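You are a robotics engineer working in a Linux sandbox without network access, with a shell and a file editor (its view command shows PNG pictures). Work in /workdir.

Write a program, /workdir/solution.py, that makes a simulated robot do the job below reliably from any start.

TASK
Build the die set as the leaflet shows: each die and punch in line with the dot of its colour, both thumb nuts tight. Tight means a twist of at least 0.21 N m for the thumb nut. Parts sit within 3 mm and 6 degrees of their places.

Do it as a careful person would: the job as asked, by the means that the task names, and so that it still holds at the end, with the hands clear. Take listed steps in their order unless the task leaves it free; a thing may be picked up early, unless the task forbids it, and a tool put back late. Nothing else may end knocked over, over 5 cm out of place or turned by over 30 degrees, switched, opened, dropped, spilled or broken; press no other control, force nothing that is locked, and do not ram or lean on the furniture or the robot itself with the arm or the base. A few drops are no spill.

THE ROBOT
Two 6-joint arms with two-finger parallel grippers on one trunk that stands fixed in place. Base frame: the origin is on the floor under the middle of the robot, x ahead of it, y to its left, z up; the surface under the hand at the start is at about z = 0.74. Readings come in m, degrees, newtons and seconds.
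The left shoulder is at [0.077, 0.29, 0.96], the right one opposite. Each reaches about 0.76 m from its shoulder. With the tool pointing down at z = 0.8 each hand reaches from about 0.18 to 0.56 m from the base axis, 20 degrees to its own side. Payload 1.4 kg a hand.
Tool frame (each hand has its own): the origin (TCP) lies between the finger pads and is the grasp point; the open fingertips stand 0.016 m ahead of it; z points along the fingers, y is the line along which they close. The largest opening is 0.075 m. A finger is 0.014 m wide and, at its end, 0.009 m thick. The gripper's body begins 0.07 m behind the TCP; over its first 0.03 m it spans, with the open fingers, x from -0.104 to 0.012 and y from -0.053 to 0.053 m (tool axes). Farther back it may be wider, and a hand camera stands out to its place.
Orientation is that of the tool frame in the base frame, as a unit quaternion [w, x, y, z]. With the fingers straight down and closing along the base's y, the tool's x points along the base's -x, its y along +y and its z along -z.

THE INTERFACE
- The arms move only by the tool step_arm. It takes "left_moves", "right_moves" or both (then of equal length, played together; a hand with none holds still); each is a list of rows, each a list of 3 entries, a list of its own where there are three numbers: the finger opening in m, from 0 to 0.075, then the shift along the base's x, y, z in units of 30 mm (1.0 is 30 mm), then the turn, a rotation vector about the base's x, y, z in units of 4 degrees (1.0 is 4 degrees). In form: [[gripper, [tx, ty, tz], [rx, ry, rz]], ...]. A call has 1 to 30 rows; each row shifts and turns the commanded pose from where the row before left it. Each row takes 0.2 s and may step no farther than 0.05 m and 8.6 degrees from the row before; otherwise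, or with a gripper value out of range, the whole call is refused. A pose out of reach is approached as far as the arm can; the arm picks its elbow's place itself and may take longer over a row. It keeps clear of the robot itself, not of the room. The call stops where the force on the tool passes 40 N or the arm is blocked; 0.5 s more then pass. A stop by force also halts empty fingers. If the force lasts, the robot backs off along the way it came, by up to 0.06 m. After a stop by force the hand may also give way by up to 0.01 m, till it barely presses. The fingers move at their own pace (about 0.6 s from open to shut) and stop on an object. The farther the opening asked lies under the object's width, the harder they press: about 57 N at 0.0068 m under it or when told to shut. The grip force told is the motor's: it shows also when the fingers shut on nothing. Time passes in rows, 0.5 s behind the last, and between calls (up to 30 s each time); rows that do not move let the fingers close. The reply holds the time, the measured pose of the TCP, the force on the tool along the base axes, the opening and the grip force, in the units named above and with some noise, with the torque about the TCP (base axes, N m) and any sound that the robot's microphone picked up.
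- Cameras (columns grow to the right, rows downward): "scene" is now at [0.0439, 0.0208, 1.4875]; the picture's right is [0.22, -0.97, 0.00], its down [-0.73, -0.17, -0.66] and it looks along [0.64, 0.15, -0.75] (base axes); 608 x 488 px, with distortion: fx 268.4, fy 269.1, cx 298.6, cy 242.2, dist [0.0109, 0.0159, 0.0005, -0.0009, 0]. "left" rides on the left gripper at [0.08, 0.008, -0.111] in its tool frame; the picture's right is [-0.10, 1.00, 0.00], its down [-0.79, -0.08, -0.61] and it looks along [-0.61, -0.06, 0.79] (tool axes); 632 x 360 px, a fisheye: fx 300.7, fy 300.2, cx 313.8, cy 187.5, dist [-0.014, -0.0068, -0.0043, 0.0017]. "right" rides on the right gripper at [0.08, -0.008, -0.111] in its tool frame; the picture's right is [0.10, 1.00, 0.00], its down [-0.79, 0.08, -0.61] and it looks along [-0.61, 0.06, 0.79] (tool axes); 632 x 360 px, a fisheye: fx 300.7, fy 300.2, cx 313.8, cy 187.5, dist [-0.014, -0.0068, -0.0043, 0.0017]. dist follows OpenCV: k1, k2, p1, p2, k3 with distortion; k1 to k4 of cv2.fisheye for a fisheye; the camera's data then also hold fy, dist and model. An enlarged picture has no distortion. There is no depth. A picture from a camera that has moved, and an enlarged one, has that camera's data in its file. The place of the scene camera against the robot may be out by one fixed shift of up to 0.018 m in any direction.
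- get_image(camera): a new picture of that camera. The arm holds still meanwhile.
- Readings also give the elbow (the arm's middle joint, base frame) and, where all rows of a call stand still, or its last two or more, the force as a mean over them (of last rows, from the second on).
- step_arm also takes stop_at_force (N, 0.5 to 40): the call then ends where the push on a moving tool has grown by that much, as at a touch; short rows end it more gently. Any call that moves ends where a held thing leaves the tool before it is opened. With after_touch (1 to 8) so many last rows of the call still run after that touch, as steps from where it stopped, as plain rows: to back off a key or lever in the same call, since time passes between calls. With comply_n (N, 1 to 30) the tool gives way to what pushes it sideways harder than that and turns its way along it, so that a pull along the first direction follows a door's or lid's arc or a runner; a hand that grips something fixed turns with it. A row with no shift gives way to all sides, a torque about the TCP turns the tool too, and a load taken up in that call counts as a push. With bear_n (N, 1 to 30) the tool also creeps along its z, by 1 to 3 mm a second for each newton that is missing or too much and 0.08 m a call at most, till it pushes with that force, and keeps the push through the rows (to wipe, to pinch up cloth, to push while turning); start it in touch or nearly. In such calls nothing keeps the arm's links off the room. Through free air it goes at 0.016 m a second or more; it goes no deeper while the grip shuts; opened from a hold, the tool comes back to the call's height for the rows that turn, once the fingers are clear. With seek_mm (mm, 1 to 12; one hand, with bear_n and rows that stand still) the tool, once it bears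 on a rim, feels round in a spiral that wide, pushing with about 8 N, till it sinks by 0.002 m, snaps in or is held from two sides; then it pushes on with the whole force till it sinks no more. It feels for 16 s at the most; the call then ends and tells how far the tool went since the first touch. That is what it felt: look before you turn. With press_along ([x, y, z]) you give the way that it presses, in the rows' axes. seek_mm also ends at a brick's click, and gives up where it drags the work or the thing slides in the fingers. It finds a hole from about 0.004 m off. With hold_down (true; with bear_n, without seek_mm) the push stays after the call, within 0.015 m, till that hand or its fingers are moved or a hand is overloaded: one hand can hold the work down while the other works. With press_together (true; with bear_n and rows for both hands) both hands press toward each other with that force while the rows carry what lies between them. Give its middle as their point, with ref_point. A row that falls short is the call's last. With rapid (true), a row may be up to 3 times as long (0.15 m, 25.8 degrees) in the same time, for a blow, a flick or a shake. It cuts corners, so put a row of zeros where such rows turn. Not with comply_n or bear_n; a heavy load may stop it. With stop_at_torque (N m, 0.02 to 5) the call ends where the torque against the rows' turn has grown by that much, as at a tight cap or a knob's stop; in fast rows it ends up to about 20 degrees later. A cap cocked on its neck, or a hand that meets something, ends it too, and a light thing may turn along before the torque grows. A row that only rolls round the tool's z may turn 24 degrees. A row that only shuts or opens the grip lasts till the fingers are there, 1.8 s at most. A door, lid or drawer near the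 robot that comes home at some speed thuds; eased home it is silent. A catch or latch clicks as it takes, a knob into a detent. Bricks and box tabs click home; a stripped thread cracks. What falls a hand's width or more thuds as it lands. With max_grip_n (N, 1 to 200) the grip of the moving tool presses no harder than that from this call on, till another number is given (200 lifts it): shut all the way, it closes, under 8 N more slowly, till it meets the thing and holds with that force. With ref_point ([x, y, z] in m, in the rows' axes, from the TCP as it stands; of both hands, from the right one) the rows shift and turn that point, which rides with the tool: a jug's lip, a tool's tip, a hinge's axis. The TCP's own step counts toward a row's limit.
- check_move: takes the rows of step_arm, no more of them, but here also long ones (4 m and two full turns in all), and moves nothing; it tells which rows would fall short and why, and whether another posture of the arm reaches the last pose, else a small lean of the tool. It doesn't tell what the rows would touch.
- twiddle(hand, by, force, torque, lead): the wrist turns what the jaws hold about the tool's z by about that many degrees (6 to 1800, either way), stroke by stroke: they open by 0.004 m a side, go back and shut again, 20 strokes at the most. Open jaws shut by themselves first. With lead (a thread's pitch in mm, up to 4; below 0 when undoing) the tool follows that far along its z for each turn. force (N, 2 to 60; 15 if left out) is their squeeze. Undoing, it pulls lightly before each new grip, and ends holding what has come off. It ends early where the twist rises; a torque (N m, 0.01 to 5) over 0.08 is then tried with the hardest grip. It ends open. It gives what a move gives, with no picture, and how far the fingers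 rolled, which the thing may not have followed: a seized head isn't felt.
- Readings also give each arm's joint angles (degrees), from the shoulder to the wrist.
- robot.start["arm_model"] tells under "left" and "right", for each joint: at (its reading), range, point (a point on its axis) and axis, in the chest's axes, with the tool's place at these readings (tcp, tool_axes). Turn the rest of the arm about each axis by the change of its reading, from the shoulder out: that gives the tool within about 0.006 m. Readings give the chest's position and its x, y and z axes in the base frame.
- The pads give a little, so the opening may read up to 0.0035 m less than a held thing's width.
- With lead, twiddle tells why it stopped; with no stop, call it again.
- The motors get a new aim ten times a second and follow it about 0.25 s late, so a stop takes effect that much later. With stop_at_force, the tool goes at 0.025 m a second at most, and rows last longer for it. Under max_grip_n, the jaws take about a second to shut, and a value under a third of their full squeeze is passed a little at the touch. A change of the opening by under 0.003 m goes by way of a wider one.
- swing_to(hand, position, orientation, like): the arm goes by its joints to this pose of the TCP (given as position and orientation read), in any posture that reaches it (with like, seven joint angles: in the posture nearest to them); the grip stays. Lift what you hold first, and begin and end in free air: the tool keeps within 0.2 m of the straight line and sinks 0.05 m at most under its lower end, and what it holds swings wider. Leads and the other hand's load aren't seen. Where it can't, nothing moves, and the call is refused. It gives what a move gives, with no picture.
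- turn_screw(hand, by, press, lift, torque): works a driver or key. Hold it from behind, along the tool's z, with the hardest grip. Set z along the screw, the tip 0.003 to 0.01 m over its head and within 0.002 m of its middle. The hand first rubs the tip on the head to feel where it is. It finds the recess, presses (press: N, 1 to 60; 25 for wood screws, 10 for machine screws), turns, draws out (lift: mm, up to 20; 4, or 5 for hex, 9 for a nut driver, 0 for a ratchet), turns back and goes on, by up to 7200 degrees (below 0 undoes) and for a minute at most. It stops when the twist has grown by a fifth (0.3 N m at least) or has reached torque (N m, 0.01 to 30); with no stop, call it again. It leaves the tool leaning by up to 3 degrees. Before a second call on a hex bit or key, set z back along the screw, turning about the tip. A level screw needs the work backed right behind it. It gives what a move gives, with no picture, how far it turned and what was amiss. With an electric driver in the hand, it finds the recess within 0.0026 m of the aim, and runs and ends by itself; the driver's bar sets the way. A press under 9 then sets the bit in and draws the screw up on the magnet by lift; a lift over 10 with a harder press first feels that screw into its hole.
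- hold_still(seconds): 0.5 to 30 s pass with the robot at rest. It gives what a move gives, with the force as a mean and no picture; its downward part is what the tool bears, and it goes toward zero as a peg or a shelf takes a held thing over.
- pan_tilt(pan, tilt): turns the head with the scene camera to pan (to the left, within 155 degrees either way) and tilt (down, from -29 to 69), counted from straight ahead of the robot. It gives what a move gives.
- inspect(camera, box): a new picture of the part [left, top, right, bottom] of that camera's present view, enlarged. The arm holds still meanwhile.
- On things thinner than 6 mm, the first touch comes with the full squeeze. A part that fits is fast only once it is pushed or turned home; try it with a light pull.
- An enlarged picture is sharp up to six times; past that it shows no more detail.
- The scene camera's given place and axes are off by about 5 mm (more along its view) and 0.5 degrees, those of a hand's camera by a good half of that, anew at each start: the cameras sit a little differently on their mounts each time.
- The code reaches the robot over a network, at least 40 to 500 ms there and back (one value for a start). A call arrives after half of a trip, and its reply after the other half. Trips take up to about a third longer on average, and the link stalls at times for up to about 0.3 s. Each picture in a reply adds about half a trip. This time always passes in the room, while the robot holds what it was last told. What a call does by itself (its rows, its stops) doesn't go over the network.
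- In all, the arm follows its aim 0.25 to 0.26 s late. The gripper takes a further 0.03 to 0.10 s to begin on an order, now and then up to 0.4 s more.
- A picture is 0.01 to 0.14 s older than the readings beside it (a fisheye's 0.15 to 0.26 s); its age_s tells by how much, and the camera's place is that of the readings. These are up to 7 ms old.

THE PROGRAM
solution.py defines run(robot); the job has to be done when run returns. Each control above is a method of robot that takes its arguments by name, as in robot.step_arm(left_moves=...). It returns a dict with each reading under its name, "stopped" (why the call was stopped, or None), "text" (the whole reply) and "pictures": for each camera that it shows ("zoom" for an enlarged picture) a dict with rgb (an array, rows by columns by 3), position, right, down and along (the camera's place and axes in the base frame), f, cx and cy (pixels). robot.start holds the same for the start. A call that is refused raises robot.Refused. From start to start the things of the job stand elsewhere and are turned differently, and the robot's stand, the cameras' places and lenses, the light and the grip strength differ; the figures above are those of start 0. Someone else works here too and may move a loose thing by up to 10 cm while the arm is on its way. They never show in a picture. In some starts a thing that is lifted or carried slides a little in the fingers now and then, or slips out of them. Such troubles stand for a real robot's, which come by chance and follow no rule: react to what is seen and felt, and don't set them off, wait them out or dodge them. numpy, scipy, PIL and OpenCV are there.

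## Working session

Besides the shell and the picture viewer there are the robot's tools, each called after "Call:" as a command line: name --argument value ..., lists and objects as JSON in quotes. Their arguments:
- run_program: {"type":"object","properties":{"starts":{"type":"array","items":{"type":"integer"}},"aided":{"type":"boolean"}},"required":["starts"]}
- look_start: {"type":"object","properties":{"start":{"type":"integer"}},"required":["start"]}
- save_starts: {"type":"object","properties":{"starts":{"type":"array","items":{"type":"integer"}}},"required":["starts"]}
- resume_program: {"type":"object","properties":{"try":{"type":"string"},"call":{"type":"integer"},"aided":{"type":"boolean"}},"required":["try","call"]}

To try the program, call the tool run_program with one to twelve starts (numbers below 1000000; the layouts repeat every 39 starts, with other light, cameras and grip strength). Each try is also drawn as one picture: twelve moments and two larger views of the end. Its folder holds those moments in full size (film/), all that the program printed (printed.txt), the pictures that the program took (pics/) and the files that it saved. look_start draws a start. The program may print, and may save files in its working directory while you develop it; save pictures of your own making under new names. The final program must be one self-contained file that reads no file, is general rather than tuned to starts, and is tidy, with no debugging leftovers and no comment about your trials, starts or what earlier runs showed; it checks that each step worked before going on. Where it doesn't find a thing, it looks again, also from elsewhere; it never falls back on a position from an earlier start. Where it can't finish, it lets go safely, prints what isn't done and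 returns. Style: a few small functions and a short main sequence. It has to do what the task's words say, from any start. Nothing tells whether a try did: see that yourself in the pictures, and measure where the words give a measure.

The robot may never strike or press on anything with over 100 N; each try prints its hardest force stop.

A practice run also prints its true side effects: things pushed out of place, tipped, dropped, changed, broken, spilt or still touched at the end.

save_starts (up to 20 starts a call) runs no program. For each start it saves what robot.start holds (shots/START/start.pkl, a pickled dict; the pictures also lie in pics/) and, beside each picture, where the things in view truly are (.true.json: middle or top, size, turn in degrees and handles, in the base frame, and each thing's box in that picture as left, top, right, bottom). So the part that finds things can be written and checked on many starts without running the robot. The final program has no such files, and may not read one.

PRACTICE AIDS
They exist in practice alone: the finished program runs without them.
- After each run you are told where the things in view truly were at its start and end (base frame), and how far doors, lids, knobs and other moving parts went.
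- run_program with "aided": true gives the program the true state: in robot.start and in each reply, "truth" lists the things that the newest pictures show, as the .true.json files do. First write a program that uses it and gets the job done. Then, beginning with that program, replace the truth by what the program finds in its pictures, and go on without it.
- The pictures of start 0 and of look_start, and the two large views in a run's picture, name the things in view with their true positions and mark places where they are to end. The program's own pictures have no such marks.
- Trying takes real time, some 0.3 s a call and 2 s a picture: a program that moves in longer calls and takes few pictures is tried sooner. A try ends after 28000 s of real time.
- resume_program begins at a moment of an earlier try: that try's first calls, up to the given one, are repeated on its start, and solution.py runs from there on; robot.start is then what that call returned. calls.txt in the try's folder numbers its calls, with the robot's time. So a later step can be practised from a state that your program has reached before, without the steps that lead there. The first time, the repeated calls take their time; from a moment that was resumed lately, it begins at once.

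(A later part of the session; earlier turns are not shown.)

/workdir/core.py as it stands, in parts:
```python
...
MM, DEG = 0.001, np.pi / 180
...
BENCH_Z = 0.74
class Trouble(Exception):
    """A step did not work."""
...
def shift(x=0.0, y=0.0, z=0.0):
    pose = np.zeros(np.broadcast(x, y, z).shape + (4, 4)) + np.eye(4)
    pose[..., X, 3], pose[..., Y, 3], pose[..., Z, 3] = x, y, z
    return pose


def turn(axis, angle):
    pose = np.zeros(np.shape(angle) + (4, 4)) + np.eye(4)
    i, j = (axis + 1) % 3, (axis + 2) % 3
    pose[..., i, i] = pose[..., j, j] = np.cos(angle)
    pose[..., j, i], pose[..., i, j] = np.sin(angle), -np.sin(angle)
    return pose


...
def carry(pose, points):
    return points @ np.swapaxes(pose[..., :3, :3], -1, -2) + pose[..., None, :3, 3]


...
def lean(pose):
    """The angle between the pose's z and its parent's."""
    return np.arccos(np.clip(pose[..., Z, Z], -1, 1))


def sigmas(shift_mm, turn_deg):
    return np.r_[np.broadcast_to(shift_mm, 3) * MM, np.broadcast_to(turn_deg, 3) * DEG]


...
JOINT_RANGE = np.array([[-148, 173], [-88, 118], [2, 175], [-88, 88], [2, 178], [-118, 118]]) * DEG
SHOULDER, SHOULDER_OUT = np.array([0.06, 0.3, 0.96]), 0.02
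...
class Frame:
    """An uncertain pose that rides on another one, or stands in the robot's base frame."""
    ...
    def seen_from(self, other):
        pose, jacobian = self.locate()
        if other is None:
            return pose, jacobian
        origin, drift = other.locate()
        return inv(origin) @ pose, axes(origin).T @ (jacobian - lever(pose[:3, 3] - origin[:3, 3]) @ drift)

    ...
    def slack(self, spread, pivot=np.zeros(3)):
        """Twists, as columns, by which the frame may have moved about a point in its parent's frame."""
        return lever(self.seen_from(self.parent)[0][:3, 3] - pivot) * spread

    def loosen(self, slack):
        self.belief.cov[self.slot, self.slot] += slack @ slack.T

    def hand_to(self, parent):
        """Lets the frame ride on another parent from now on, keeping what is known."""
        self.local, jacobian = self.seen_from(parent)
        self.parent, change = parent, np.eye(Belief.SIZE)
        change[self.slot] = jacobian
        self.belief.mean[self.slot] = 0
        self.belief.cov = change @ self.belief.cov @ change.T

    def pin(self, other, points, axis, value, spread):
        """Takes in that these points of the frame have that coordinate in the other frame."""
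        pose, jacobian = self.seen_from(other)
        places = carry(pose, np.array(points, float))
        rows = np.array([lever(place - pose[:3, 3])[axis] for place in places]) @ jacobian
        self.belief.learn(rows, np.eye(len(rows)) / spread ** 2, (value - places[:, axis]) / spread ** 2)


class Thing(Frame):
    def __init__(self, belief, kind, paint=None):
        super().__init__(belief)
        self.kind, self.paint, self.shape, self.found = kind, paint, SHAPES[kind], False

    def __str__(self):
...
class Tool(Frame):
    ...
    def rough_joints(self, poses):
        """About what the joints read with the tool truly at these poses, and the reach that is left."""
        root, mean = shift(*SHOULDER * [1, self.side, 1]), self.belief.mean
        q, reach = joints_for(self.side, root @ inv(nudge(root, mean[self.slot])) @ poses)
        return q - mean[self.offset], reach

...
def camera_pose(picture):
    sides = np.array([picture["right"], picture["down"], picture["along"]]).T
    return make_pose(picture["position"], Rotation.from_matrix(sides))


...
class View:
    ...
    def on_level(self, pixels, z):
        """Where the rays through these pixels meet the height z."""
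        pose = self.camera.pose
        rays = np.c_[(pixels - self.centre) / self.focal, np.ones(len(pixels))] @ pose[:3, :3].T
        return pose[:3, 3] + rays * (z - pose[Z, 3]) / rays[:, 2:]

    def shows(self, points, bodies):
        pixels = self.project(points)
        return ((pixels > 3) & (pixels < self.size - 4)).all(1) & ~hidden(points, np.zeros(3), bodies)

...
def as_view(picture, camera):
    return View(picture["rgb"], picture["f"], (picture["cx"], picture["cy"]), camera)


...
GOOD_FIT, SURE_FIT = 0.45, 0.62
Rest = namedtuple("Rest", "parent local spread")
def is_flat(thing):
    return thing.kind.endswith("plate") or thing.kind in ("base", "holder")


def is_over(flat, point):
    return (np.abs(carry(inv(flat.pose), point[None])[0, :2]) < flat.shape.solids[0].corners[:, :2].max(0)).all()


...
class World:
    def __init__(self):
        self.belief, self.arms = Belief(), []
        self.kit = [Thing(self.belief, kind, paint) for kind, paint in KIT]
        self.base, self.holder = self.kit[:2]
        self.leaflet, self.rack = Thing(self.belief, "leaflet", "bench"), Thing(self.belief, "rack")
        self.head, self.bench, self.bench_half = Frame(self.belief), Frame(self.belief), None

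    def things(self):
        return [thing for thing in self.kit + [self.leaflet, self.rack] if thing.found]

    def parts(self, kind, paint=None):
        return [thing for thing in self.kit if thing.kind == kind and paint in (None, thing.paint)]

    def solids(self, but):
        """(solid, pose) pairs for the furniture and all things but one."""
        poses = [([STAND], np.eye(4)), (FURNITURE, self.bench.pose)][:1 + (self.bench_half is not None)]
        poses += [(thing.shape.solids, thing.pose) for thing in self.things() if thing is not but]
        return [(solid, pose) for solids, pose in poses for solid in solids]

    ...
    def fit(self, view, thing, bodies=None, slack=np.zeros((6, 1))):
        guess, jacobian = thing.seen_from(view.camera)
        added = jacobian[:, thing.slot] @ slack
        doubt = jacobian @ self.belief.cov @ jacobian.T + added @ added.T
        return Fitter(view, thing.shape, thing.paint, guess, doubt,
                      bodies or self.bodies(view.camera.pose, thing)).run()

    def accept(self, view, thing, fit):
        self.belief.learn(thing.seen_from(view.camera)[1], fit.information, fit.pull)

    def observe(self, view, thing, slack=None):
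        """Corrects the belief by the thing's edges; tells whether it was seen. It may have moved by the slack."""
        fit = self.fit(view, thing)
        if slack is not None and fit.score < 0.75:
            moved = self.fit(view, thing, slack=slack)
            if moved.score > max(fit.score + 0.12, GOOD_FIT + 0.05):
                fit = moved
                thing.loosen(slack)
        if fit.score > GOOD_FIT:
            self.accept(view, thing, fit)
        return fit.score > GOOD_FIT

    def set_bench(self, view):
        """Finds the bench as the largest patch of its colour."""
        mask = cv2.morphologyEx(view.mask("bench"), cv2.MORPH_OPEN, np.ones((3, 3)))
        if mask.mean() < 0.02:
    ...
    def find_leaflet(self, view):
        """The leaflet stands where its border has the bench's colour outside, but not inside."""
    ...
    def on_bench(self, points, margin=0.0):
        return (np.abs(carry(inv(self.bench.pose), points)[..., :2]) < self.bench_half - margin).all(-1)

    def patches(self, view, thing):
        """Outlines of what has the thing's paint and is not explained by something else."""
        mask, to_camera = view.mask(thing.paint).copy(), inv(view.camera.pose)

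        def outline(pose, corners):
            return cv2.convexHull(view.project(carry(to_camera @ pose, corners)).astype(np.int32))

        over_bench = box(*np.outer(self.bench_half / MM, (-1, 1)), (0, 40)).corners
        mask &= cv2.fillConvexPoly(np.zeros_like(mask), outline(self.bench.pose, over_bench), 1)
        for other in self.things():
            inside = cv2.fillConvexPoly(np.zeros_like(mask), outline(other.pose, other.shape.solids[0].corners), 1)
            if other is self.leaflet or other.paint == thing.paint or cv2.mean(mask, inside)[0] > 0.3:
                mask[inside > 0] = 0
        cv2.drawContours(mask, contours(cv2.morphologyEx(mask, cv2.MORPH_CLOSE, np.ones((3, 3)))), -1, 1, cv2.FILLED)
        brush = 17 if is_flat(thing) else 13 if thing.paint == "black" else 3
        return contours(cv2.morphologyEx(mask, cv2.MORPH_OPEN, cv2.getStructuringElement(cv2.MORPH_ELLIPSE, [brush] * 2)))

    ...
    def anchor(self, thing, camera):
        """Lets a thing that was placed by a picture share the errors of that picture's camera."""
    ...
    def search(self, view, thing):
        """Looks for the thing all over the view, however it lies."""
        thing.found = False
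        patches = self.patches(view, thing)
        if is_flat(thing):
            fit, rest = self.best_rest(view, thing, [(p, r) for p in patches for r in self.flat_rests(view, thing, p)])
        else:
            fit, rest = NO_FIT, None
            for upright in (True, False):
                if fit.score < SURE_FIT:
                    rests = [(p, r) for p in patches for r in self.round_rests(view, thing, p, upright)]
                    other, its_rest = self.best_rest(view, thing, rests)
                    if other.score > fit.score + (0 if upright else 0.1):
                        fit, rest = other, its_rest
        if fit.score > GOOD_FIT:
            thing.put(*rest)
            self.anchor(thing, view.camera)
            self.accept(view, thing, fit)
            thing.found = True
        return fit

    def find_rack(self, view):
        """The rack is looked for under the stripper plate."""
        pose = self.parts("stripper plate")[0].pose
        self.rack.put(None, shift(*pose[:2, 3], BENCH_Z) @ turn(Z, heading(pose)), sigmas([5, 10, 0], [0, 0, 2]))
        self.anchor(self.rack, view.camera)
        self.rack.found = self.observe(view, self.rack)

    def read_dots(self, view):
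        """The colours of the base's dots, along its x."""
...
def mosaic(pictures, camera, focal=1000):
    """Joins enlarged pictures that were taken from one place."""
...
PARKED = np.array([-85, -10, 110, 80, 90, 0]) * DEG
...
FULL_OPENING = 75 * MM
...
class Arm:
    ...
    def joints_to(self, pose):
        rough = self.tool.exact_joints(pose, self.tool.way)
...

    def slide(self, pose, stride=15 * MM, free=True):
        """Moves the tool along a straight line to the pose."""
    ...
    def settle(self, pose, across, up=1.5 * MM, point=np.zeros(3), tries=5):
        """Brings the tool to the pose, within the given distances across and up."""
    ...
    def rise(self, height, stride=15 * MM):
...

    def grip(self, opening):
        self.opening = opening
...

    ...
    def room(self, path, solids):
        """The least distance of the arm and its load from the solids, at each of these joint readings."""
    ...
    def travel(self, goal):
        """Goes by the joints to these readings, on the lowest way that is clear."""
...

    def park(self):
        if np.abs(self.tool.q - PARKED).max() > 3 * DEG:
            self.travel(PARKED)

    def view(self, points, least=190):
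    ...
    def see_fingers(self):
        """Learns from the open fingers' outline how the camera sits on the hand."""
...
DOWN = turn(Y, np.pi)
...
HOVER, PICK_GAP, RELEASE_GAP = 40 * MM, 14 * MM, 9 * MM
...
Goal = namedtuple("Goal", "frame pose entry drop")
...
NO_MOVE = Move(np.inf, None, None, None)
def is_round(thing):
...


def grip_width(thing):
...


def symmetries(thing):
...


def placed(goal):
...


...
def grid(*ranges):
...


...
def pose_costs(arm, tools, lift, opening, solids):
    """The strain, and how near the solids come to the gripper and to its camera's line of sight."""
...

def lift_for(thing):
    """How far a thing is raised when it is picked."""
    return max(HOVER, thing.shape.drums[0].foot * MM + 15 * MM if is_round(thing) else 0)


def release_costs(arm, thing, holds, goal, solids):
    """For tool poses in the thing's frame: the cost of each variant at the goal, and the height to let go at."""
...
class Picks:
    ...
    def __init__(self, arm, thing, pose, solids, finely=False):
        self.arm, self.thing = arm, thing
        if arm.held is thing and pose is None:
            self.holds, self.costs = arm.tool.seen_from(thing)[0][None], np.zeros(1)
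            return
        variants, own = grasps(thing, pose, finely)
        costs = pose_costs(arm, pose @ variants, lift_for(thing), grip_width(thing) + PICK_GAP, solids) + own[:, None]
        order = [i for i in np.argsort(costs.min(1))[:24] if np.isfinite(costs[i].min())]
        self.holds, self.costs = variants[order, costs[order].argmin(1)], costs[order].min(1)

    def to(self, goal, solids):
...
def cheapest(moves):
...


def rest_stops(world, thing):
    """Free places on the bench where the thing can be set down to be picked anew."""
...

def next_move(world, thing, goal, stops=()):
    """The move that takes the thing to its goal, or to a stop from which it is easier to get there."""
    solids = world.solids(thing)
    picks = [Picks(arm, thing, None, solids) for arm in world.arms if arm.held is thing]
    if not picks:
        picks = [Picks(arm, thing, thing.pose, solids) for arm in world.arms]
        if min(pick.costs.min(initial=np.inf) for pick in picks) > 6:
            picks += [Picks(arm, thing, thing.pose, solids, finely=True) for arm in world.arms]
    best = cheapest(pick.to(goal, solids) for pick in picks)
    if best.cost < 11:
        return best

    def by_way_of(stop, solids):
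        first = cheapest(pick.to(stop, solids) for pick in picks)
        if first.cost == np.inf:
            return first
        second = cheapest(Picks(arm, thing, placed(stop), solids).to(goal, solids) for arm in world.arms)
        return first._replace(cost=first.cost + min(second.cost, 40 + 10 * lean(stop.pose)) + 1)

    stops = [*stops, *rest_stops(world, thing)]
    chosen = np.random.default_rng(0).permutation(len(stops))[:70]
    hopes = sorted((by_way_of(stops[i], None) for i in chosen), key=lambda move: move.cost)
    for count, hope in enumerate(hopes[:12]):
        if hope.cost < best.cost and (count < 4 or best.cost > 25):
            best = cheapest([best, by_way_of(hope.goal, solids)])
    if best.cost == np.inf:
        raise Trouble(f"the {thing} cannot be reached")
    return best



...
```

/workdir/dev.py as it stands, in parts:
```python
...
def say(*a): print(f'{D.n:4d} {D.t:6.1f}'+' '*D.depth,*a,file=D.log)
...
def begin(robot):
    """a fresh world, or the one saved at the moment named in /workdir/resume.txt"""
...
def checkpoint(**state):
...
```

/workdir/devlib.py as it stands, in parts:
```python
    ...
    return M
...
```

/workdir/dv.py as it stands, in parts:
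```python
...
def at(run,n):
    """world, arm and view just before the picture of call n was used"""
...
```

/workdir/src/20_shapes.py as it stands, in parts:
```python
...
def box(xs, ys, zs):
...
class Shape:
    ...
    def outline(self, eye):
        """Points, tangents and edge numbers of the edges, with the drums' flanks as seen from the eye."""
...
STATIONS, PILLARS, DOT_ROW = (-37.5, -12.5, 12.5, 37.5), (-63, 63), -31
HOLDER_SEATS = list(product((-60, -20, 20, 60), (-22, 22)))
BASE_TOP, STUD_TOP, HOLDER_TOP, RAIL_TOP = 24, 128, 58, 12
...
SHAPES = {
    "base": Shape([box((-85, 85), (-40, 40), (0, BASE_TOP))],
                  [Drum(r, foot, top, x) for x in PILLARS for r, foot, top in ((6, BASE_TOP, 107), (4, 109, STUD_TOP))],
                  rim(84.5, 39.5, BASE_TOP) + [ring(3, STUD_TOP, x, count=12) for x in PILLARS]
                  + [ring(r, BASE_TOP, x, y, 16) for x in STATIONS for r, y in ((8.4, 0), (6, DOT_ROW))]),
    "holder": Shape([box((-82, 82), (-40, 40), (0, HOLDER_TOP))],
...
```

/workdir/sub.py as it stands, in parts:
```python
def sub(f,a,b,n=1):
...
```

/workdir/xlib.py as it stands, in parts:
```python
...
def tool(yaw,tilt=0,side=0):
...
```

```bash
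cd /workdir && cat src/80* && cat dev.py && cat x7.py && cat build.py
```

```text
# ---------------------------------------------------------------- looking

def corners_of(*things):
    return np.vstack([carry(thing.pose, thing.shape.corners) for thing in things])


def scene_picture(robot, area):
    size = np.array(robot.start["pictures"]["scene"]["rgb"].shape[1::-1]) - 1
    area = np.clip(area, 0, np.tile(size, 2)).round().astype(int).tolist()
    return robot.inspect(camera="scene", box=area)["pictures"]["zoom"]


def bench_view(robot, world):
    """A sharp view of the whole bench, taken with both arms out of the way."""
    for arm in world.arms:
        arm.park()
    lens, (depth, length), pictures = robot.start["pictures"]["scene"], world.bench_half / MM, []
    for start in np.arange(-2, 2) * length / 2:
        part = box((-depth, depth), (start - 15, start + length / 2 + 15), (0, 50)).corners
        rays = carry(inv(world.head.pose) @ world.bench.pose, part)
        pixels = [lens["cx"], lens["cy"]] + lens["f"] * rays[:, :2] / rays[:, 2:]
        pictures.append(scene_picture(robot, np.r_[pixels.min(0), pixels.max(0)]))
    return mosaic(pictures, world.head)


def survey(robot, world):
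    """Finds the bench and all that is on it; returns the dots' places by colour."""
    for arm in world.arms:
        arm.see_fingers()
        arm.park()
    robot.pan_tilt(pan=12, tilt=55)
    picture = scene_picture(robot, [0, 0, 1e4, 1e4])
    world.head.put(None, camera_pose(picture), sigmas(10, 0.5))
    world.set_bench(as_view(picture, world.head))
    view = bench_view(robot, world)
    world.find_leaflet(view)
    for thing in world.kit:
        world.search(view, thing)
    world.find_rack(view)
    return world.read_dots(view)


def look(arm, *things):
    """Corrects the belief by a picture of the things, and by whatever else it shows."""
    world, view = arm.world, arm.view(corners_of(*things))
    seen = [world.observe(view, thing) for thing in things]
    for other in world.things():
        if other not in things and other.paint in ("silver", "black", "orange") and is_flat(other):
            world.observe(view, other)
    return all(seen)


def get_bearings(arm):
    """Calibrates an arm by looking at the base and the holder from high above."""
    world = arm.world
    for thing, tilt, spin, height in ((world.base, 10, 0, 230), (world.holder, 10, 0, 200),
                                      (world.base, 0, 50, 190), (world.base, 20, -50, 190)):
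        outward = thing.pose[:2, 3] - SHOULDER[:2] * [1, arm.side]
        azimuth, radius = np.arctan2(*outward[::-1]), min(norm(outward) - 30 * MM, 0.43)
        pose = (shift(*SHOULDER[:2] * [1, arm.side], BENCH_Z + height * MM) @ turn(Z, azimuth) @ shift(radius)
                @ turn(Z, spin * DEG * (radius < 0.43)) @ turn(Y, -tilt * DEG) @ DOWN)
        for back in np.arange(0, 0.2, 0.02):
            q = arm.joints_to(shift(-back) @ pose)
            if arm.room(q[None], world.solids(None))[0] >= 25 * MM:
                break
        arm.travel(q)
        look(arm, thing)


# ---------------------------------------------------------------- picking and placing

def up(height, pose):
    return shift(z=height) @ pose


def take_turn(arm):
    for other in arm.world.arms:
        if other is not arm:
            other.park()


def pick(arm, thing, grasp):
    world, lift, width = arm.world, lift_for(thing), grip_width(thing)
    take_turn(arm)
    arm.opening = width + PICK_GAP
    arm.travel(arm.joints_to(up(HOVER, thing.pose @ grasp)))
    for height, within in ((16 * MM, 1.5 * MM), (0, 1 * MM)):
        if not look(arm, thing):
            raise Trouble(f"the {thing} is not where it was")
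        arm.settle(up((arm.tool.pose - thing.pose @ grasp)[Z, 3], thing.pose @ grasp), 2 * within, 5 * MM)
        arm.slide(up(height, thing.pose @ grasp))
    look(arm, thing)
    arm.settle(thing.pose @ grasp, 1 * MM, 1 * MM, tries=3)
    arm.grip(0.0)
    if not -4.5 * MM < arm.width - width < 2.5 * MM:
        raise Trouble(f"the grip on the {thing} failed")
    thing.hand_to(arm.tool)
    thing.loosen(thing.slack(sigmas([0.7, 2.5, 0.7], 2.5)))
    middle = [(x, 0, z) for x in ((-0.05, 0.05) if is_flat(thing) else (0,)) for z in (0, thing.shape.height)]
    thing.pin(arm.tool, middle, Y, 0.0, 0.3 * MM)
    arm.held = thing
    arm.rise(lift)
    check_hold(arm)


def check_hold(arm, view=None):
    thing = arm.held
    view = view or arm.view(corners_of(thing), 130)
    if not arm.world.observe(view, thing, thing.slack(sigmas([2.5, 0.2, 2.5], [0.5, 8, 0.5]))):
        raise Trouble(f"the {thing} is not seen in the hand")


def plan_release(arm, goal):
    """The variant of the goal pose that suits the true hold best, and the height to let go at."""
    thing = arm.held
    hold = arm.tool.seen_from(thing)[0]
    costs, heights = release_costs(arm, thing, hold[None], goal, arm.world.solids(thing))
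    best = costs[0].argmin()
    if costs[0, best] == np.inf:
        raise Trouble(f"the {thing} cannot be put down as it is held")
    return goal._replace(pose=goal.pose @ symmetries(thing)[best]), heights[0, best]


def tool_for(arm, goal, height):
    return up(height, placed(goal)) @ arm.tool.seen_from(arm.held)[0]


def height_over(thing, goal):
    return (thing.pose - placed(goal))[Z, 3]


def look_at_work(arm, goal):
    thing = arm.held
    view = arm.view(corners_of(thing, *[goal.frame] * bool(goal.frame)))
    check_hold(arm, view)
    for other in arm.world.things():
        if other is not thing and is_flat(other):
            arm.world.observe(view, other)


def thread_on(arm, goal):
    """Lowers the held thing till it is some way into its hole or onto its pin."""
    thing = arm.held
    for attempt in range(8):
        foot = thing.seen_from(arm.tool)[0][:3, 3]
        arm.settle(tool_for(arm, goal, goal.entry + 3.5 * MM), 0.5 * MM, 1.2 * MM, foot)
        look_at_work(arm, goal)
        arm.settle(tool_for(arm, goal, goal.entry + 3.5 * MM), 0.5 * MM, 1.5 * MM, foot)
        arm.slide(tool_for(arm, goal, goal.entry - 6 * MM), 4 * MM, free=False)
        look_at_work(arm, goal)
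        if height_over(thing, goal) < goal.entry - 3 * MM:
            return
    raise Trouble(f"the {thing} does not go in")


def put(arm, goal):
    thing = arm.held
    goal, release = plan_release(arm, goal)
    arm.travel(arm.joints_to(tool_for(arm, goal, goal.entry + 18 * MM)))
    look_at_work(arm, goal)
    if goal.entry:
        thread_on(arm, goal)
    arm.slide(tool_for(arm, goal, release), 8 * MM, free=False)
    arm.grip(grip_width(thing) + RELEASE_GAP)
    arm.held = None
    if goal.frame:
        thing.put(goal.frame, goal.pose, sigmas([0.4, 0.4, 0.3], [0.5, 0.5, 0.5]))
    else:
        thing.hand_to(None)
        thing.loosen(np.diag(sigmas(1.5, 2)))
    arm.rise(max(25 * MM, goal.entry - release))
    view = arm.view(corners_of(thing, *[goal.frame] * bool(goal.frame)))
    if goal.frame:
        arm.world.observe(view, goal.frame)
    if not arm.world.observe(view, thing, np.diag(sigmas([1.5, 1.5, 2 + release / MM / 2], 4))):
        raise Trouble(f"the {thing} is not where it was put")


def is_at(thing, goal):
    pose = inv(placed(goal)) @ thing.pose
    return norm(pose[:3, 3]) < 2.5 * MM and lean(pose) < 5 * DEG


def install(world, thing, goal):
    for _ in range(4):
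        move = next_move(world, thing, goal)
        pick(move.arm, thing, move.grasp)
        put(move.arm, move.goal)
        if is_at(thing, goal):
            return
    raise Trouble(f"the {thing} is not in its place")


def steps(world, dots):
    """The leaflet's steps up to the nuts: each thing with its goal."""
    def goal(x, z, entry, drop):
        return Goal(world.base, shift(x * MM, 0, z * MM), entry * MM, drop * MM)

    return ([(world.parts("die", colour)[0], goal(x, 12, 12, 7)) for colour, x in dots.items()]
            + [(thing, goal(x, 24, 104, 45)) for thing, x in zip(world.parts("spacer"), PILLARS)]
            + [(world.parts("stripper plate")[0], goal(0, 40, 88, 30))]
            + [(thing, goal(x, 48, 80, 20)) for thing, x in zip(world.parts("spring"), PILLARS)]
            + [(world.parts("punch plate")[0], goal(0, 80, 48, 6))]
            + [(world.parts("punch", colour)[0], goal(x, 39, 51, 4)) for colour, x in dots.items()]
            + [(world.parts("top plate")[0], goal(0, 100, 28, 3))])
exec(open('/workdir/devlib.py').read())
np.set_printoptions(precision=1,suppress=True,linewidth=220)
G=globals();D=type('D',(),dict(n=0,t=0,world=None,log=open('dev.log','w',buffering=1),depth=0,rob=None,last=None,truth={},cpu=0))
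os.makedirs('snap',exist_ok=True)
def say(*a): print(f'{D.n:4d} {D.t:6.1f}'+' '*D.depth,*a,file=D.log)
class Rec:
    def __init__(s,robot): s.robot=robot;s.start=robot.start;s.Refused=robot.Refused
    def __getattr__(s,n):
        def f(**k):
            r=getattr(s.robot,n)(**k);D.n+=1;D.t=r.get('t',D.t)
            for a in r.get('truth',()): D.truth.setdefault(a['name'],{})[D.n]=D.truth.get(a['name'],{}).get(D.n,[])+[a]
            if 'left_position' in r: D.last=r
            if r.get('stopped') or 'sound' in r['text'].lower() or 'heard' in r['text'].lower(): say('!!',n,r['stopped'],[l for l in r['text'].split('\n') if not l.startswith(('left','right','chest','head','t:'))])
            with open('calls.pkl','ab') as fh: pickle.dump((D.n,n,k,{a:b for a,b in r.items() if a!='pictures'}),fh)
            return r
        return f
def snap(name,obj): dump(G,obj,f'snap/{name}.pkl',D.rob,[('lens',a.lens['rgb']) for a in D.world.arms])
def wrap(owner,name,before=None,after=None):
    f=G[name] if owner is None else getattr(owner,name)
    def g(*a,**k):
        c=before(*a,**k) if before else None;D.depth+=1
        try: r=f(*a,**k)
        finally: D.depth-=1
        if after: after(c,r,*a,**k)
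        return r
    G.__setitem__(name,g) if owner is None else setattr(owner,name,g)
def tw(t): return np.r_[t[:3]/MM,t[3:]/DEG]
def _view(c,v,arm,*a,**k): snap(f'{D.n:04d}',(D.world,arm.name,v.focal,v.centre))
wrap(Arm,'view',after=_view)
def _fit(c,f,w,view,thing,bodies=None,**k):
    if bodies is None and (f.pose is not None): D.fits.append(f'{f.score:.2f}')
D.fits=[]
wrap(World,'fit',after=_fit)
def _ob0(w,view,thing,*a,**k): D.fits=[];return thing.seen_from(view.camera.parent)[0]
def _ob(c,r,w,view,thing,*a,**k):
    if not D.fits: return
    p=thing.seen_from(view.camera.parent)[0];s=''
    if view.camera.parent: s=f'sd{np.sqrt(np.diag(thing.doubt(view.camera.parent)))[:3]/MM}'
    say('see' if r else 'MISS',thing,'/'.join(D.fits),'d',tw(gap(p,c)),s,f'f{view.focal:.0f}')
wrap(World,'observe',_ob0,_ob)
wrap(World,'search',after=lambda c,r,w,v,t:say('search',t,f'{r.score:.2f}',t.pose[:3,3]/MM,f'L{lean(t.pose)/DEG:.0f}',t.parent))
def _sl(c,r,arm,pose,*a,**k): say('slide',f'{norm(c)/MM:.1f}','miss',tw(gap(pose,arm.tool.pose)),'F',D.last[arm.name+'_force'])
wrap(Arm,'slide',lambda arm,pose,*a,**k:gap(pose,arm.tool.pose)[:3],_sl)
wrap(Arm,'travel',after=lambda c,r,arm,q:say('travel',arm.name,q/DEG,'miss',(q-arm.tool.q)/DEG))
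wrap(Arm,'grip',after=lambda c,r,arm,o:say('grip',f'{o/MM:.1f} -> {arm.width/MM:.1f}',D.last[arm.name+'_gripper_force']))
wrap(Arm,'see_fingers',after=lambda c,r,arm:say('fingers',r,tw(arm.world.belief.mean[arm.camera.slot])))
def _pk(arm,t,g): say('PICK',t,arm.name,f'tilt {np.degrees(np.arcsin(-g[2,0])):.0f} roll {np.degrees(np.arcsin(g[2,1])):.0f}',g[:3,3]/MM)
wrap(None,'pick',_pk,lambda c,r,arm,t,g:say('hold',tw(gap(t.seen_from(arm.tool)[0],inv(g)))))
wrap(None,'put',lambda arm,g:(say('PUT',arm.held,g.frame,g.pose[:3,3]/MM),arm.held)[1],lambda t,r,arm,g:say('result',t,(inv(placed(g))@t.pose)[:3,3]/MM,f'L{lean(inv(placed(g))@t.pose)/DEG:.1f}'))
wrap(None,'next_move',lambda *a:_time.process_time(),lambda c,r,*a:say(f'plan cost {r.cost:.1f} {_time.process_time()-c:.1f}s'))
wrap(None,'plan_release',after=lambda c,r,arm,g:say(f'release {r[1]/MM:.1f}'))
wrap(None,'look_at_work',after=lambda c,r,arm,g:say('over',(inv(placed(g)@turn(Z,heading(inv(placed(g))@arm.held.pose)*0))@arm.held.pose)[:3,3]/MM,f'entry {g.entry/MM:.0f} L{lean(inv(placed(g))@arm.held.pose)/DEG:.1f}'))
def begin(robot):
    """a fresh world, or the one saved at the moment named in /workdir/resume.txt"""
    rob=D.rob=Rec(robot)
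    if robot.start.get('t',0)>0:
        run,n=open('/workdir/resume.txt').read().split();D.n=int(n)
        D.world,state=load(G,f'/workdir/runs/{run}/snap/cp{int(n):04d}.pkl',rob)
        rob.start=dict(robot.start,pictures={'scene':dict(rgb=np.zeros((488,608,3),np.uint8),**state.pop('scene'))},)
        return rob,D.world,state
    D.world=World();D.world.arms=[Arm(rob,D.world,h) for h in SIDES]
    return rob,D.world,None
def checkpoint(**state):
    p=D.rob.start['pictures']['scene'];say('CHECKPOINT',D.n)
    snap(f'cp{D.n:04d}',(D.world,dict(state,scene={k:p[k] for k in('f','cx','cy')})))
def guarded(f):
    def run(robot):
        try: f(robot)
        except Exception as e:
            say(traceback.format_exc());print('EXC',D.n,repr(e)[:200])
        print('cpu',round(_time.process_time()))
    return run
@guarded
def run(robot):
    rob,w,st=begin(robot)
    if st is None:
        dots=survey(rob,w);say(dots)
        for arm in w.arms[::-1]:
            take_turn(arm);get_bearings(arm)
        st=dict(dots=dots,i=0)
    for i,(t,g) in list(enumerate(steps(w,st['dots'])))[st['i']:7]:
        checkpoint(dots=st['dots'],i=i)
        install(w,t,g)
import glob,sys
src=''.join(open(f).read() for f in sorted(glob.glob('/workdir/src/*.py'))).rstrip()+'\n'
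open('/workdir/core.py','w').write(src)
if len(sys.argv)>1:
    if sys.argv[1]!='final':
        src='import os\nos.environ["OMP_NUM_THREADS"]=os.environ["OPENBLAS_NUM_THREADS"]="1"\n'+src
        for f in sys.argv[1:]: src+='\n\n'+open('/workdir/'+f).read()
    open('/workdir/solution.py','w').write(src)
```

```bash
cd /workdir && cat sub.py && python - <<'E'
from sub import sub
sub(70,'''def lift_for(thing):
    """How far a thing is raised when it is picked."""
    return max(HOVER, thing.shape.drums[0].foot * MM + 15 * MM if is_round(thing) else 0)
''','''def lift_for(world, thing, pose):
    """How far a thing is raised when it is picked: out of its hole, or off its pillar."""
    if thing.kind in ("die", "punch"):
        return max(HOVER, (thing.shape.drums[0].foot + 15) * MM)
    return max(HOVER, (BENCH_Z + (STUD_TOP + 12) * MM - pose[Z, 3]) * is_over(world.base, pose[:3, 3]))
''')
sub(70,'''        costs = pose_costs(arm, pose @ variants, lift_for(thing), grip_width(thing) + PICK_GAP, solids) + own[:, None]
''','''        lift = lift_for(arm.world, thing, pose)
        costs = pose_costs(arm, pose @ variants, lift, grip_width(thing) + PICK_GAP, solids) + own[:, None]
''')
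sub(70,'''def next_move(world, thing, goal, stops=()):
    """The move that takes the thing to its goal, or to a stop from which it is easier to get there."""''','''def free_seats(world, thing):
    """The holder's empty holes, for a die or a punch."""
    taken = [other.pose[:2, 3] for other in world.things() if other is not thing and is_round(other)]
    for x, y in HOLDER_SEATS * (thing.kind in ("die", "punch") and world.holder.found):
        depth = thing.shape.drums[0].foot * MM
        seat = Goal(world.holder, shift(x * MM, y * MM, HOLDER_TOP * MM - depth), depth, 4 * MM)
        if y * world.seat_rows[thing.kind] > 0 and all(norm(placed(seat)[:2, 3] - at) > 20 * MM for at in taken):
            yield seat


def next_move(world, thing, goal, direct=True):
    """The move that takes the thing to its goal, or to a stop from which it is easier to get there."""''')
sub(70,'''    best = cheapest(pick.to(goal, solids) for pick in picks)
''','''    best = cheapest(pick.to(goal, solids) for pick in picks) if direct else NO_MOVE
''')
sub(70,'''    stops = [*stops, *rest_stops(world, thing)]
    chosen = np.random.default_rng(0).permutation(len(stops))[:70]
    hopes = sorted((by_way_of(stops[i], None) for i in chosen), key=lambda move: move.cost)
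''','''    spots = list(rest_stops(world, thing))
    stops = [*free_seats(world, thing), *(spots[i] for i in np.random.default_rng(0).permutation(len(spots))[:70])]
    hopes = sorted((by_way_of(stop, None) for stop in stops), key=lambda move: move.cost)
''')
sub(50,'''        self.head, self.bench, self.bench_half = Frame(self.belief), Frame(self.belief), None
''','''        self.head, self.bench, self.bench_half = Frame(self.belief), Frame(self.belief), None
        self.seat_rows = {"die": 0, "punch": 0}
''')
sub(50,'''        over_bench = box(*np.outer(self.bench_half / MM, (-1, 1)), (0, 40)).corners
        mask &= cv2.fillConvexPoly(np.zeros_like(mask), outline(self.bench.pose, over_bench), 1)
''','''        pixels = np.mgrid[:view.size[0]:4, :view.size[1]:4].T
        over_bench = self.on_bench(view.on_level(pixels.reshape(-1, 2), BENCH_Z + 20 * MM), -20 * MM)
        mask &= cv2.resize(over_bench.reshape(pixels.shape[:2]).astype(np.uint8), view.size)
''')
sub(50,'''        """Looks for the thing all over the view, however it lies."""
        thing.found = False
''','''        """Looks for the thing all over the view, however it lies; tells whether it was seen."""
        former, was_found = Rest(thing.parent, thing.seen_from(thing.parent)[0], sigmas(2, 1)), thing.found
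        thing.found = False
''')
sub(50,'''        if fit.score > GOOD_FIT:
            thing.put(*rest)
            self.anchor(thing, view.camera)
            self.accept(view, thing, fit)
            thing.found = True
        return fit
''','''        seen = fit.score > GOOD_FIT
        thing.put(*rest if seen else former)
        thing.found = seen or was_found
        if seen:
            self.anchor(thing, view.camera)
            self.accept(view, thing, fit)
            if thing.parent is self.holder:
                self.seat_rows[thing.kind] = thing.local[Y, 3]
        return seen
''')
E
cat > src/80_job.py <<'E'


# ---------------------------------------------------------------- looking

def corners_of(*things):
    return np.vstack([carry(thing.pose, thing.shape.corners) for thing in things])


def scene_picture(robot, area):
    size = np.array(robot.start["pictures"]["scene"]["rgb"].shape[1::-1]) - 1
    area = np.clip(area, 0, np.tile(size, 2)).round().astype(int).tolist()
    return robot.inspect(camera="scene", box=area)["pictures"]["zoom"]


def bench_view(robot, world):
    """A sharp view of the whole bench, taken with both arms out of the way."""
    for arm in world.arms:
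        arm.park()
    lens, (depth, length), pictures = robot.start["pictures"]["scene"], world.bench_half / MM, []
    for start in np.arange(-2, 2) * length / 2:
        part = box((-depth, depth), (start - 15, start + length / 2 + 15), (0, 50)).corners
        rays = carry(inv(world.head.pose) @ world.bench.pose, part)
        pixels = [lens["cx"], lens["cy"]] + lens["f"] * rays[:, :2] / rays[:, 2:]
        pictures.append(scene_picture(robot, np.r_[pixels.min(0), pixels.max(0)]))
    return mosaic(pictures, world.head)


def survey(robot, world):
    """Finds the bench and all that is on it; returns the dots' places by colour."""
    for arm in world.arms:
        arm.see_fingers()
        arm.park()
    robot.pan_tilt(pan=12, tilt=55)
    picture = scene_picture(robot, [0, 0, 1e4, 1e4])
    world.head.put(None, camera_pose(picture), sigmas(10, 0.5))
    world.set_bench(as_view(picture, world.head))
    view = bench_view(robot, world)
    world.find_leaflet(view)
    for thing in world.kit:
        world.search(view, thing)
    world.find_rack(view)
    return world.read_dots(view)


def take_turn(arm):
    for other in arm.world.arms:
        if other is not arm:
            other.park()


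def overlook(arm, spot, height, tilt=10, spin=0):
    """Takes the hand to where its camera looks down on the spot; the height is in mm, the angles in degrees."""
    shoulder = SHOULDER[:2] * [1, arm.side]
    azimuth, radius = np.arctan2(*(spot[:2] - shoulder)[::-1]), min(norm(spot[:2] - shoulder) - 30 * MM, 0.43)
    pose = (shift(*shoulder, BENCH_Z + height * MM) @ turn(Z, azimuth) @ shift(radius)
            @ turn(Z, spin * DEG * (radius < 0.43)) @ turn(Y, -tilt * DEG) @ DOWN)
    for back in np.arange(0, 0.2, 0.02):
        q = arm.joints_to(shift(-back) @ pose)
        if arm.room(q[None], arm.world.solids(None))[0] >= 25 * MM:
            break
    take_turn(arm)
    arm.travel(q)


def look(arm, *things):
    """Corrects the belief by a picture of the things, and by the plates and blocks that it shows."""
    world, view = arm.world, arm.view(corners_of(*things))
    seen = [world.observe(view, thing) for thing in things]
    for other in world.things():
        if other not in things and is_flat(other):
            world.observe(view, other)
    return all(seen)


def get_bearings(arm):
    """Calibrates an arm by looking at the base and the holder from high above."""
    base, holder = arm.world.base, arm.world.holder
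    for thing, *stance in ((base, 230), (holder, 200), (base, 190, 0, 50), (base, 190, 20, -50)):
        overlook(arm, thing.pose[:3, 3], *stance)
        look(arm, thing)


def hand_views(world):
    """Wide views from the hands, over the base, the holder and along the bench."""
    along = carry(world.bench.pose, grid([0], np.linspace(-0.7, 0.7, 4) * world.bench_half[1], [0]).T)
    for spot in [world.base.pose[:3, 3], world.holder.pose[:3, 3], *along]:
        for arm in sorted(world.arms, key=lambda arm: -arm.side * spot[Y])[:1 + (abs(spot[Y]) < 0.15)]:
            overlook(arm, spot, 210, 0)
            yield arm.view(spot[None], least=360)


def take_stock(robot, world, wanted):
    """Finds anew all that is not yet fitted; the wanted thing is looked for from elsewhere too."""
    def find(view, thing):
        return (thing.found and world.observe(view, thing, np.diag(sigmas([4, 4, 0], [0, 0, 3])))
                or world.search(view, thing))

    view = bench_view(robot, world)
    seen = [thing for thing in world.kit if not thing.fitted and find(view, thing)]
    if wanted not in seen and not any(find(view, wanted) for view in hand_views(world)):
        wanted.found = False
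        raise Trouble(f"the {wanted} is nowhere to be seen")


# ---------------------------------------------------------------- picking and placing

ASIDES = np.array([(0, 0), (0, 0), (1, 0), (-1, 0), (0, 1), (0, -1), (1.3, 1.3), (-1.3, -1.3), (1.3, -1.3),
                   (-1.3, 1.3)]) * MM


def up(height, pose):
    return shift(z=height) @ pose


def grips(arm, thing):
    return -4.5 * MM < arm.width - grip_width(thing) < 2.5 * MM


def pick(arm, thing, grasp):
    lift = lift_for(arm.world, thing, thing.pose)
    take_turn(arm)
    arm.opening = grip_width(thing) + PICK_GAP
    arm.travel(arm.joints_to(up(lift, thing.pose @ grasp)))
    for height, within in ((16 * MM, 3 * MM), (0, 2 * MM)):
        if not look(arm, thing):
            raise Trouble(f"the {thing} is not where it was")
        arm.settle(up((arm.tool.pose - thing.pose @ grasp)[Z, 3], thing.pose @ grasp), within, 5 * MM)
        arm.slide(up(height, thing.pose @ grasp))
    look(arm, thing)
    arm.settle(thing.pose @ grasp, 1 * MM, 1 * MM, tries=3)
    arm.grip(0.0)
    if not grips(arm, thing):
        raise Trouble(f"the grip on the {thing} failed")
    take_hold(arm, thing)
    arm.rise(lift)
    check_hold(arm)


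def take_hold(arm, thing):
    """Lets the thing ride on the hand, centred between the pads."""
    thing.hand_to(arm.tool)
    roll = abs(thing.local[Y, Z]) / DEG
    thing.loosen(thing.slack(sigmas([0.7, 2.5, 0.7], [2.5 + roll, 2.5, 2.5])))
    middle = [(x, 0, z) for x in ((-0.05, 0.05) if is_flat(thing) else (0,)) for z in (0, thing.shape.height)]
    thing.pin(arm.tool, middle, Y, 0.0, 0.3 * MM + thing.shape.height * max(roll - 3, 0) * DEG / 3)
    arm.held = thing


def check_hold(arm, view=None):
    thing = arm.held
    view = view or arm.view(corners_of(thing), 130)
    if not any(arm.world.observe(view, thing, thing.slack(sigmas([2.5, 0.2, 2.5], [0.5, 8, 0.5]) * wider))
               for wider in (1, 2.5)):
        raise Trouble(f"the {thing} is not seen in the hand")


def plan_release(arm, goal):
    """The variant of the goal pose that suits the true hold best, and the height to let go at."""
    thing = arm.held
    hold = arm.tool.seen_from(thing)[0]
    costs, heights = release_costs(arm, thing, hold[None], goal, arm.world.solids(thing))
    best = costs[0].argmin()
    if costs[0, best] == np.inf:
        raise Trouble(f"the {thing} cannot be put down as it is held")
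    return goal._replace(pose=goal.pose @ symmetries(thing)[best]), heights[0, best]


def tool_for(arm, goal, height):
    return up(height, placed(goal)) @ arm.tool.seen_from(arm.held)[0]


def height_over(thing, goal):
    """How far the thing, or a plate's higher end, is above the goal."""
    feet = np.outer(PILLARS, [MM * is_flat(thing), 0, 0])
    return (carry(thing.pose, feet) - carry(placed(goal), feet))[:, Z].max()


def look_at_work(arm, goal):
    """Sees how the thing is held and where it is to go. Over the bare bench, the hold need not be seen."""
    thing, world = arm.held, arm.world
    view = arm.view(corners_of(thing, *[goal.frame] * bool(goal.frame)))
    if goal.frame:
        check_hold(arm, view)
    else:
        world.observe(view, thing)
    return [other for other in world.things() if other is not thing and is_flat(other) and world.observe(view, other)]


def line_up(arm, goal, height):
    foot = arm.held.seen_from(arm.tool)[0][:3, 3]
    arm.settle(tool_for(arm, goal, height), 0.5 * MM, 1.2 * MM, foot)
    look_at_work(arm, goal)
    arm.settle(tool_for(arm, goal, height), 0.5 * MM, 1.5 * MM, foot)


def lower(arm, goal, release):
    """Lowers the held thing by stages; where it catches, backs off and tries again a little aside."""
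    height = goal.entry
    for aside in ASIDES:
        aim = goal._replace(pose=shift(*aside) @ goal.pose)
        line_up(arm, aim, height + 3.5 * MM)
        for stage in [*np.arange(height - 6 * MM, release + 3 * MM, -18 * MM), release]:
            arm.slide(tool_for(arm, aim, stage), 5 * MM, free=False)
            look_at_work(arm, goal)
            height = height_over(arm.held, goal)
            if height > stage + 2.5 * MM:
                break
        else:
            return
    raise Trouble(f"the {arm.held} does not go in")


def put(arm, goal):
    thing, world = arm.held, arm.world
    goal, release = plan_release(arm, goal)
    arm.travel(arm.joints_to(tool_for(arm, goal, goal.entry + 18 * MM)))
    if not look_at_work(arm, goal) and goal.frame:
        raise Trouble(f"the {goal.frame} is not where it was")
    lower(arm, goal, release)
    arm.grip(grip_width(thing) + RELEASE_GAP)
    arm.held = None
    if goal.frame:
        thing.put(goal.frame, goal.pose, sigmas([0.5, 0.5, 0.3], 0.5))
    else:
        thing.hand_to(None)
        thing.loosen(np.diag(sigmas(1.5, 2)))
    arm.rise(max(25 * MM, goal.entry - release))
    view = arm.view(corners_of(thing, *[goal.frame] * bool(goal.frame)))
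    if goal.frame:
        world.observe(view, goal.frame)
    if not world.observe(view, thing, np.diag(sigmas([1.5, 1.5, 2 + release / MM / 2], 4))):
        raise Trouble(f"the {thing} is not where it was put")


def is_at(thing, goal):
    pose = inv(placed(goal)) @ thing.pose
    return thing.found and norm(pose[:3, 3]) < 2.5 * MM and lean(pose) < 5 * DEG


def back_off(arm):
    """Takes the hand up and out of the work; what it no longer grips is lost."""
    thing = arm.held
    if thing:
        arm.grip(0.0)
        if grips(arm, thing):
            return arm.rise(min(lift_for(arm.world, thing, thing.pose), arm.headroom()))
        thing.hand_to(None)
        thing.found, arm.held = False, None
    if arm.opening == 0:
        arm.grip(min(arm.width + RELEASE_GAP, FULL_OPENING))
    if not arm.is_parked():
        arm.rise(min(HOVER, arm.headroom()))


def free_hands(world, goal):
    """Backs both hands off and sets aside what they hold."""
    for arm in world.arms:
        back_off(arm)
        if arm.held:
            put(arm, next_move(world, arm.held, goal, direct=False).goal)


def install(robot, world, thing, goal):
    """Brings the thing to its goal; after a mishap, starts afresh from a new look at the bench."""
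    in_order = thing.found
    for _ in range(9):
        try:
            if not in_order:
                free_hands(world, goal)
                take_stock(robot, world, thing)
            if not is_at(thing, goal):
                move = next_move(world, thing, goal)
                pick(move.arm, thing, move.grasp)
                put(move.arm, move.goal)
            in_order, thing.fitted = True, is_at(thing, goal)
            if thing.fitted:
                return
        except Trouble as trouble:
            print(trouble)
            in_order = False
    raise Trouble(f"the {thing} is not in its place")


def steps(world, dots):
    """The leaflet's steps up to the nuts: each thing with its goal."""
    def goal(x, z, entry, drop, frame=world.base):
        return Goal(frame, shift(x * MM, 0, z * MM), entry * MM, drop * MM)

    punch_plate = world.parts("punch plate")[0]
    for colour, x in dots.items():
        yield world.parts("die", colour)[0], goal(x, 12, 12, 7)
    for spacer, x in zip(world.parts("spacer"), PILLARS):
        yield spacer, goal(x, 24, 104, 45)
    yield world.parts("stripper plate")[0], goal(0, 40, 88, 30)
    for spring, x in zip(world.parts("spring"), PILLARS):
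        yield spring, goal(x, 48, 80, 20)
    yield punch_plate, goal(0, 80, 48, 6)
    way = np.sign(punch_plate.seen_from(world.base)[0][X, X])
    for colour, x in dots.items():
        yield world.parts("punch", colour)[0], goal(way * x, -41, 51, 4, punch_plate)
    yield world.parts("top plate")[0], goal(0, 100, 28, 3)
E
python - <<'E'
from sub import sub
sub(30,'''        self.kind, self.paint, self.shape, self.found = kind, paint, SHAPES[kind], False
''','''        self.kind, self.paint, self.shape = kind, paint, SHAPES[kind]
        self.found = self.fitted = False
''')
sub(60,'''    def park(self):
        if np.abs(self.tool.q - PARKED).max() > 3 * DEG:
            self.travel(PARKED)
''','''    def headroom(self):
        """How far the tool can go straight up."""
        heights = np.arange(0, 150, 5) * MM
        q, reach = self.tool.rough_joints(shift(z=heights + 5 * MM) @ self.tool.pose)
        return heights[np.argmin(np.r_[((reach > 0) & (np.clip(q, *JOINT_RANGE.T) == q).all(1))[:-1], False])]

    def is_parked(self):
        return np.abs(self.tool.q - PARKED).max() < 3 * DEG

    def park(self):
        if not self.is_parked():
            self.travel(PARKED)
''')
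sub('dev.py',"""f'{r.score:.2f}',t.pose""","""r,t.pose""")
sub('dev.py',"""lambda *a:_time.process_time(),lambda c,r,*a:say""","""lambda *a,**k:_time.process_time(),lambda c,r,*a,**k:say""")
E
cat >> dev.py <<'E'
def print(*a):
    say('TROUBLE',*a);__import__('builtins').print(D.n,*a)
def job(robot,upto=99):
    rob,w,st=begin(robot)
    if st is None:
        dots=survey(rob,w);say(dots)
        for arm in w.arms[::-1]: get_bearings(arm)
        st=dict(dots=dots,i=0)
    for i,(t,g) in enumerate(steps(w,st['dots'])):
        if st['i']<=i<upto:
            checkpoint(dots=st['dots'],i=i)
            install(rob,w,t,g)
    if st['i']<=i: checkpoint(dots=st['dots'],i=min(upto,i+1))
    return rob,w
E
cat > x7.py <<'E'
@guarded
def run(robot):
    job(robot)
E
python build.py dev.py x7.py && rm -f tmp/w*.pkl && cat t_survey.py | head -40 && cat dv.py
```

```text
def sub(f,a,b,n=1):
    import glob
    f=glob.glob(f'/workdir/src/{f}*.py')[0] if isinstance(f,int) else f
    s=open(f).read(); assert s.count(a)>=1,(f,a); assert n is None or s.count(a)==n,(f,s.count(a),a); open(f,'w').write(s.replace(a,b))
from dv import *
for run in sys.argv[1:] or sorted(glob.glob('runs/008_*')):
    t0=time.time();w,v,v0,L=survey_log(run);T=L[0][2]['truth'];out=[f'{w.fit(v,w.leaflet).score:.2f}']
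    for t in w.kit:
        f=w.search(v,t);c=carry(t.pose,np.array([[0,0,t.shape.height/2]]))[0]
        M=[np.array(a['centre'])-c for a in T if a['name']==str(t) or t.kind=='base' and 'base' in a['name']]
        e=min(M,key=norm) if M else None
        if f.score<.7 or (M and norm(e)>.025) or lean(t.pose)>.1: out.append(f"{t.paint[:3]}{t.kind[:3]} {f.score:.2f}"+(f'({norm(e)*1000:.0f})' if M else '')+('' if lean(t.pose)<.05 else f' L{lean(t.pose)/DEG:.0f}'))
    w.find_rack(v);P=inv(w.bench.pose)@w.leaflet.pose
    print(run[8:],P[:2,3],round(heading(P)/DEG,1),w.rack.found,''.join(c[0] for c in w.read_dots(v)),f'{time.time()-t0:.1f}s',' '.join(out))
from core import *
import pickle,time,glob,sys
np.set_printoptions(precision=3,suppress=True,linewidth=200)
def dots(im,uv,col,r=8):
    for u in uv:
        if np.all(np.abs(u)<1e4): cv2.circle(im,tuple(np.round(u*16).astype(int)),r,col,-1,cv2.LINE_AA,4)
def overlay(world,view,things=None,im=None,scale=1):
    if im is None: im=cv2.resize(view.rgb[...,::-1],None,fx=scale,fy=scale,interpolation=cv2.INTER_CUBIC)
    for t in things or world.things():
        F=Fitter(view,t.shape,t.paint,t.seen_from(view.camera)[0],np.zeros((6,6)),world.bodies(view.camera.pose,t))
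        if len(F.points): dots(im,(F.linearise(np.zeros(6))[0]+.5)*scale-.5,(0,0,255) if t.paint not in('red','orange') else (255,255,0))
    return im
def offsets(world,view,t,span=3):
    """per edge: mean offset in mm (outward for rings) and held share, at the believed pose"""
    T=t.seen_from(view.camera)[0];F=Fitter(view,t.shape,t.paint,T,np.zeros((6,6)),world.bodies(view.camera.pose,t))
    if len(F.points)<5: return {}
    P,_,N=t.shape.outline(inv(T)[:3,3]);N=N[F.visible(T,P)]
    px,n,J=F.linearise(np.zeros(6));tg,s=view.edges_near(px,n,span);o=((tg-px)*n).sum(1)
    out=np.cross(F.tangents,[0,0,1.]);flank=norm(out,axis=1)<.5;out[flank]=F.points[flank]*[1,1,0]
    for k in np.unique(N):
        m=N==k
        if np.ptp(F.tangents[m],axis=0).max()<1e-6 and not flank[m][0]: out[m]*=np.sign(out[m][0]@F.points[m][0])
    out/=norm(out,axis=1,keepdims=True)+1e-9;g=(J[:,:3]*(out@T[:3,:3].T)).sum(1)/1000
    return {int(k):(np.median((o/g)[(N==k)&(s>3)]),((N==k)&(s>3)).sum()/(N==k).sum(),np.median(np.abs(o/g-np.median((o/g)[(N==k)&(s>3)]))[(N==k)&(s>3)])) for k in np.unique(N) if ((N==k)&(s>3)).sum()>2}
def survey_log(run):
    L=pickle.load(open(run+'/log.pkl','rb'))
    Zs=[r['pictures']['zoom'] for n,k,r in L if n=='inspect' and k['camera']=='scene']
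    p=[r['pictures']['scene'] for n,k,r in L if n=='get_image'][0]
    K=np.array([[p['f'],0,p['cx']],[0,p['fy'],p['cy']],[0,0,1]]);K2=K.copy();K2[1,1]=p['f']
    w=World();w.head.put(None,camera_pose(p),sigmas(10,.5))
    v0=View(cv2.undistort(p['rgb'],K,np.array(p['dist']),None,K2),p['f'],(p['cx'],p['cy']),w.head);w.set_bench(v0)
    v=mosaic(Zs,w.head);w.find_leaflet(v)
    return w,v,v0,L
exec(open('/workdir/devlib.py').read())
import core as _core
def rundir(r): return glob.glob(f'/workdir/runs/{r}*')[0]
def at(run,n):
    """world, arm and view just before the picture of call n was used"""
    d=rundir(run);w,name,f,c=load(vars(_core),f'{d}/snap/{n:04d}.pkl');arm=[a for a in w.arms if a.name==name][0]
    p=picfile(run,n)
    return w,arm,View(cv2.imread(p)[...,::-1].copy(),f,c,arm.camera)
def calls(run):
    f=open(rundir(run)+'/calls.pkl','rb');L=[]
    while True:
        try: L.append(pickle.load(f))
        except EOFError: return L
def sheet(run,ns,out='tmp/a.png',cols=3,size=500,raw=False,after=True):
    ims=[]
    for n in ns:
        w,arm,v=at(run,n)
        if after and not raw:
            for t in sorted(w.things(),key=lambda t:t is not arm.held): w.observe(v,t)
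        im=v.rgb[...,::-1].copy() if raw else overlay(w,v)
        im=cv2.resize(im,(size,size),interpolation=cv2.INTER_AREA)[::-1,::-1].copy();cv2.putText(im,str(n),(5,20),0,.6,(255,255,255),2);ims.append(im)
    while len(ims)%cols: ims.append(0*ims[0])
    cv2.imwrite(out,np.vstack([np.hstack(ims[i:i+cols]) for i in range(0,len(ims),cols)]))
def picfile(run,n):
    ns=[c[0] for c in calls(run) if c[1]=='inspect'];P=sorted(glob.glob(rundir(run)+'/pics/*_zoom.png'),key=lambda p:int(p.split('/')[-1].split('_')[0]))
    return P[ns.index(n)+len(P)-len(ns)] if len(P)>=len(ns) else P[ns.index(n)]
class _R:
    def __init__(s,st): s.start=st
def true_world(s):
    import os
    f=f'/workdir/tmp/w{s}.pkl'
    if os.path.exists(f): return load(vars(_core),f)
    w,v,v0,L=survey_log(f'/workdir/runs/008_start{s}');T=L[0][2]['truth']
    for t in w.kit: w.search(v,t)
    w.find_rack(v);w.arms=[Arm(_R(L[0][2]),w,h) for h in SIDES]
    for t in w.kit:
        m=[0,0,t.shape.height/2];c=carry(t.pose,np.array([m]))[0]
        M=[np.array(a['centre']) for a in T if a['name']==str(t) or t.kind=='base' and 'base' in a['name']]
        if M:
            e=min(M,key=lambda e:norm(e-c))
            if norm(e-c)<.04:
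                for k in(X,Y): t.pin(None,[m],k,e[k],.001)
    for a in w.arms: a.robot=None;a.lens=None
    dump(vars(_core),w,f);return w
```

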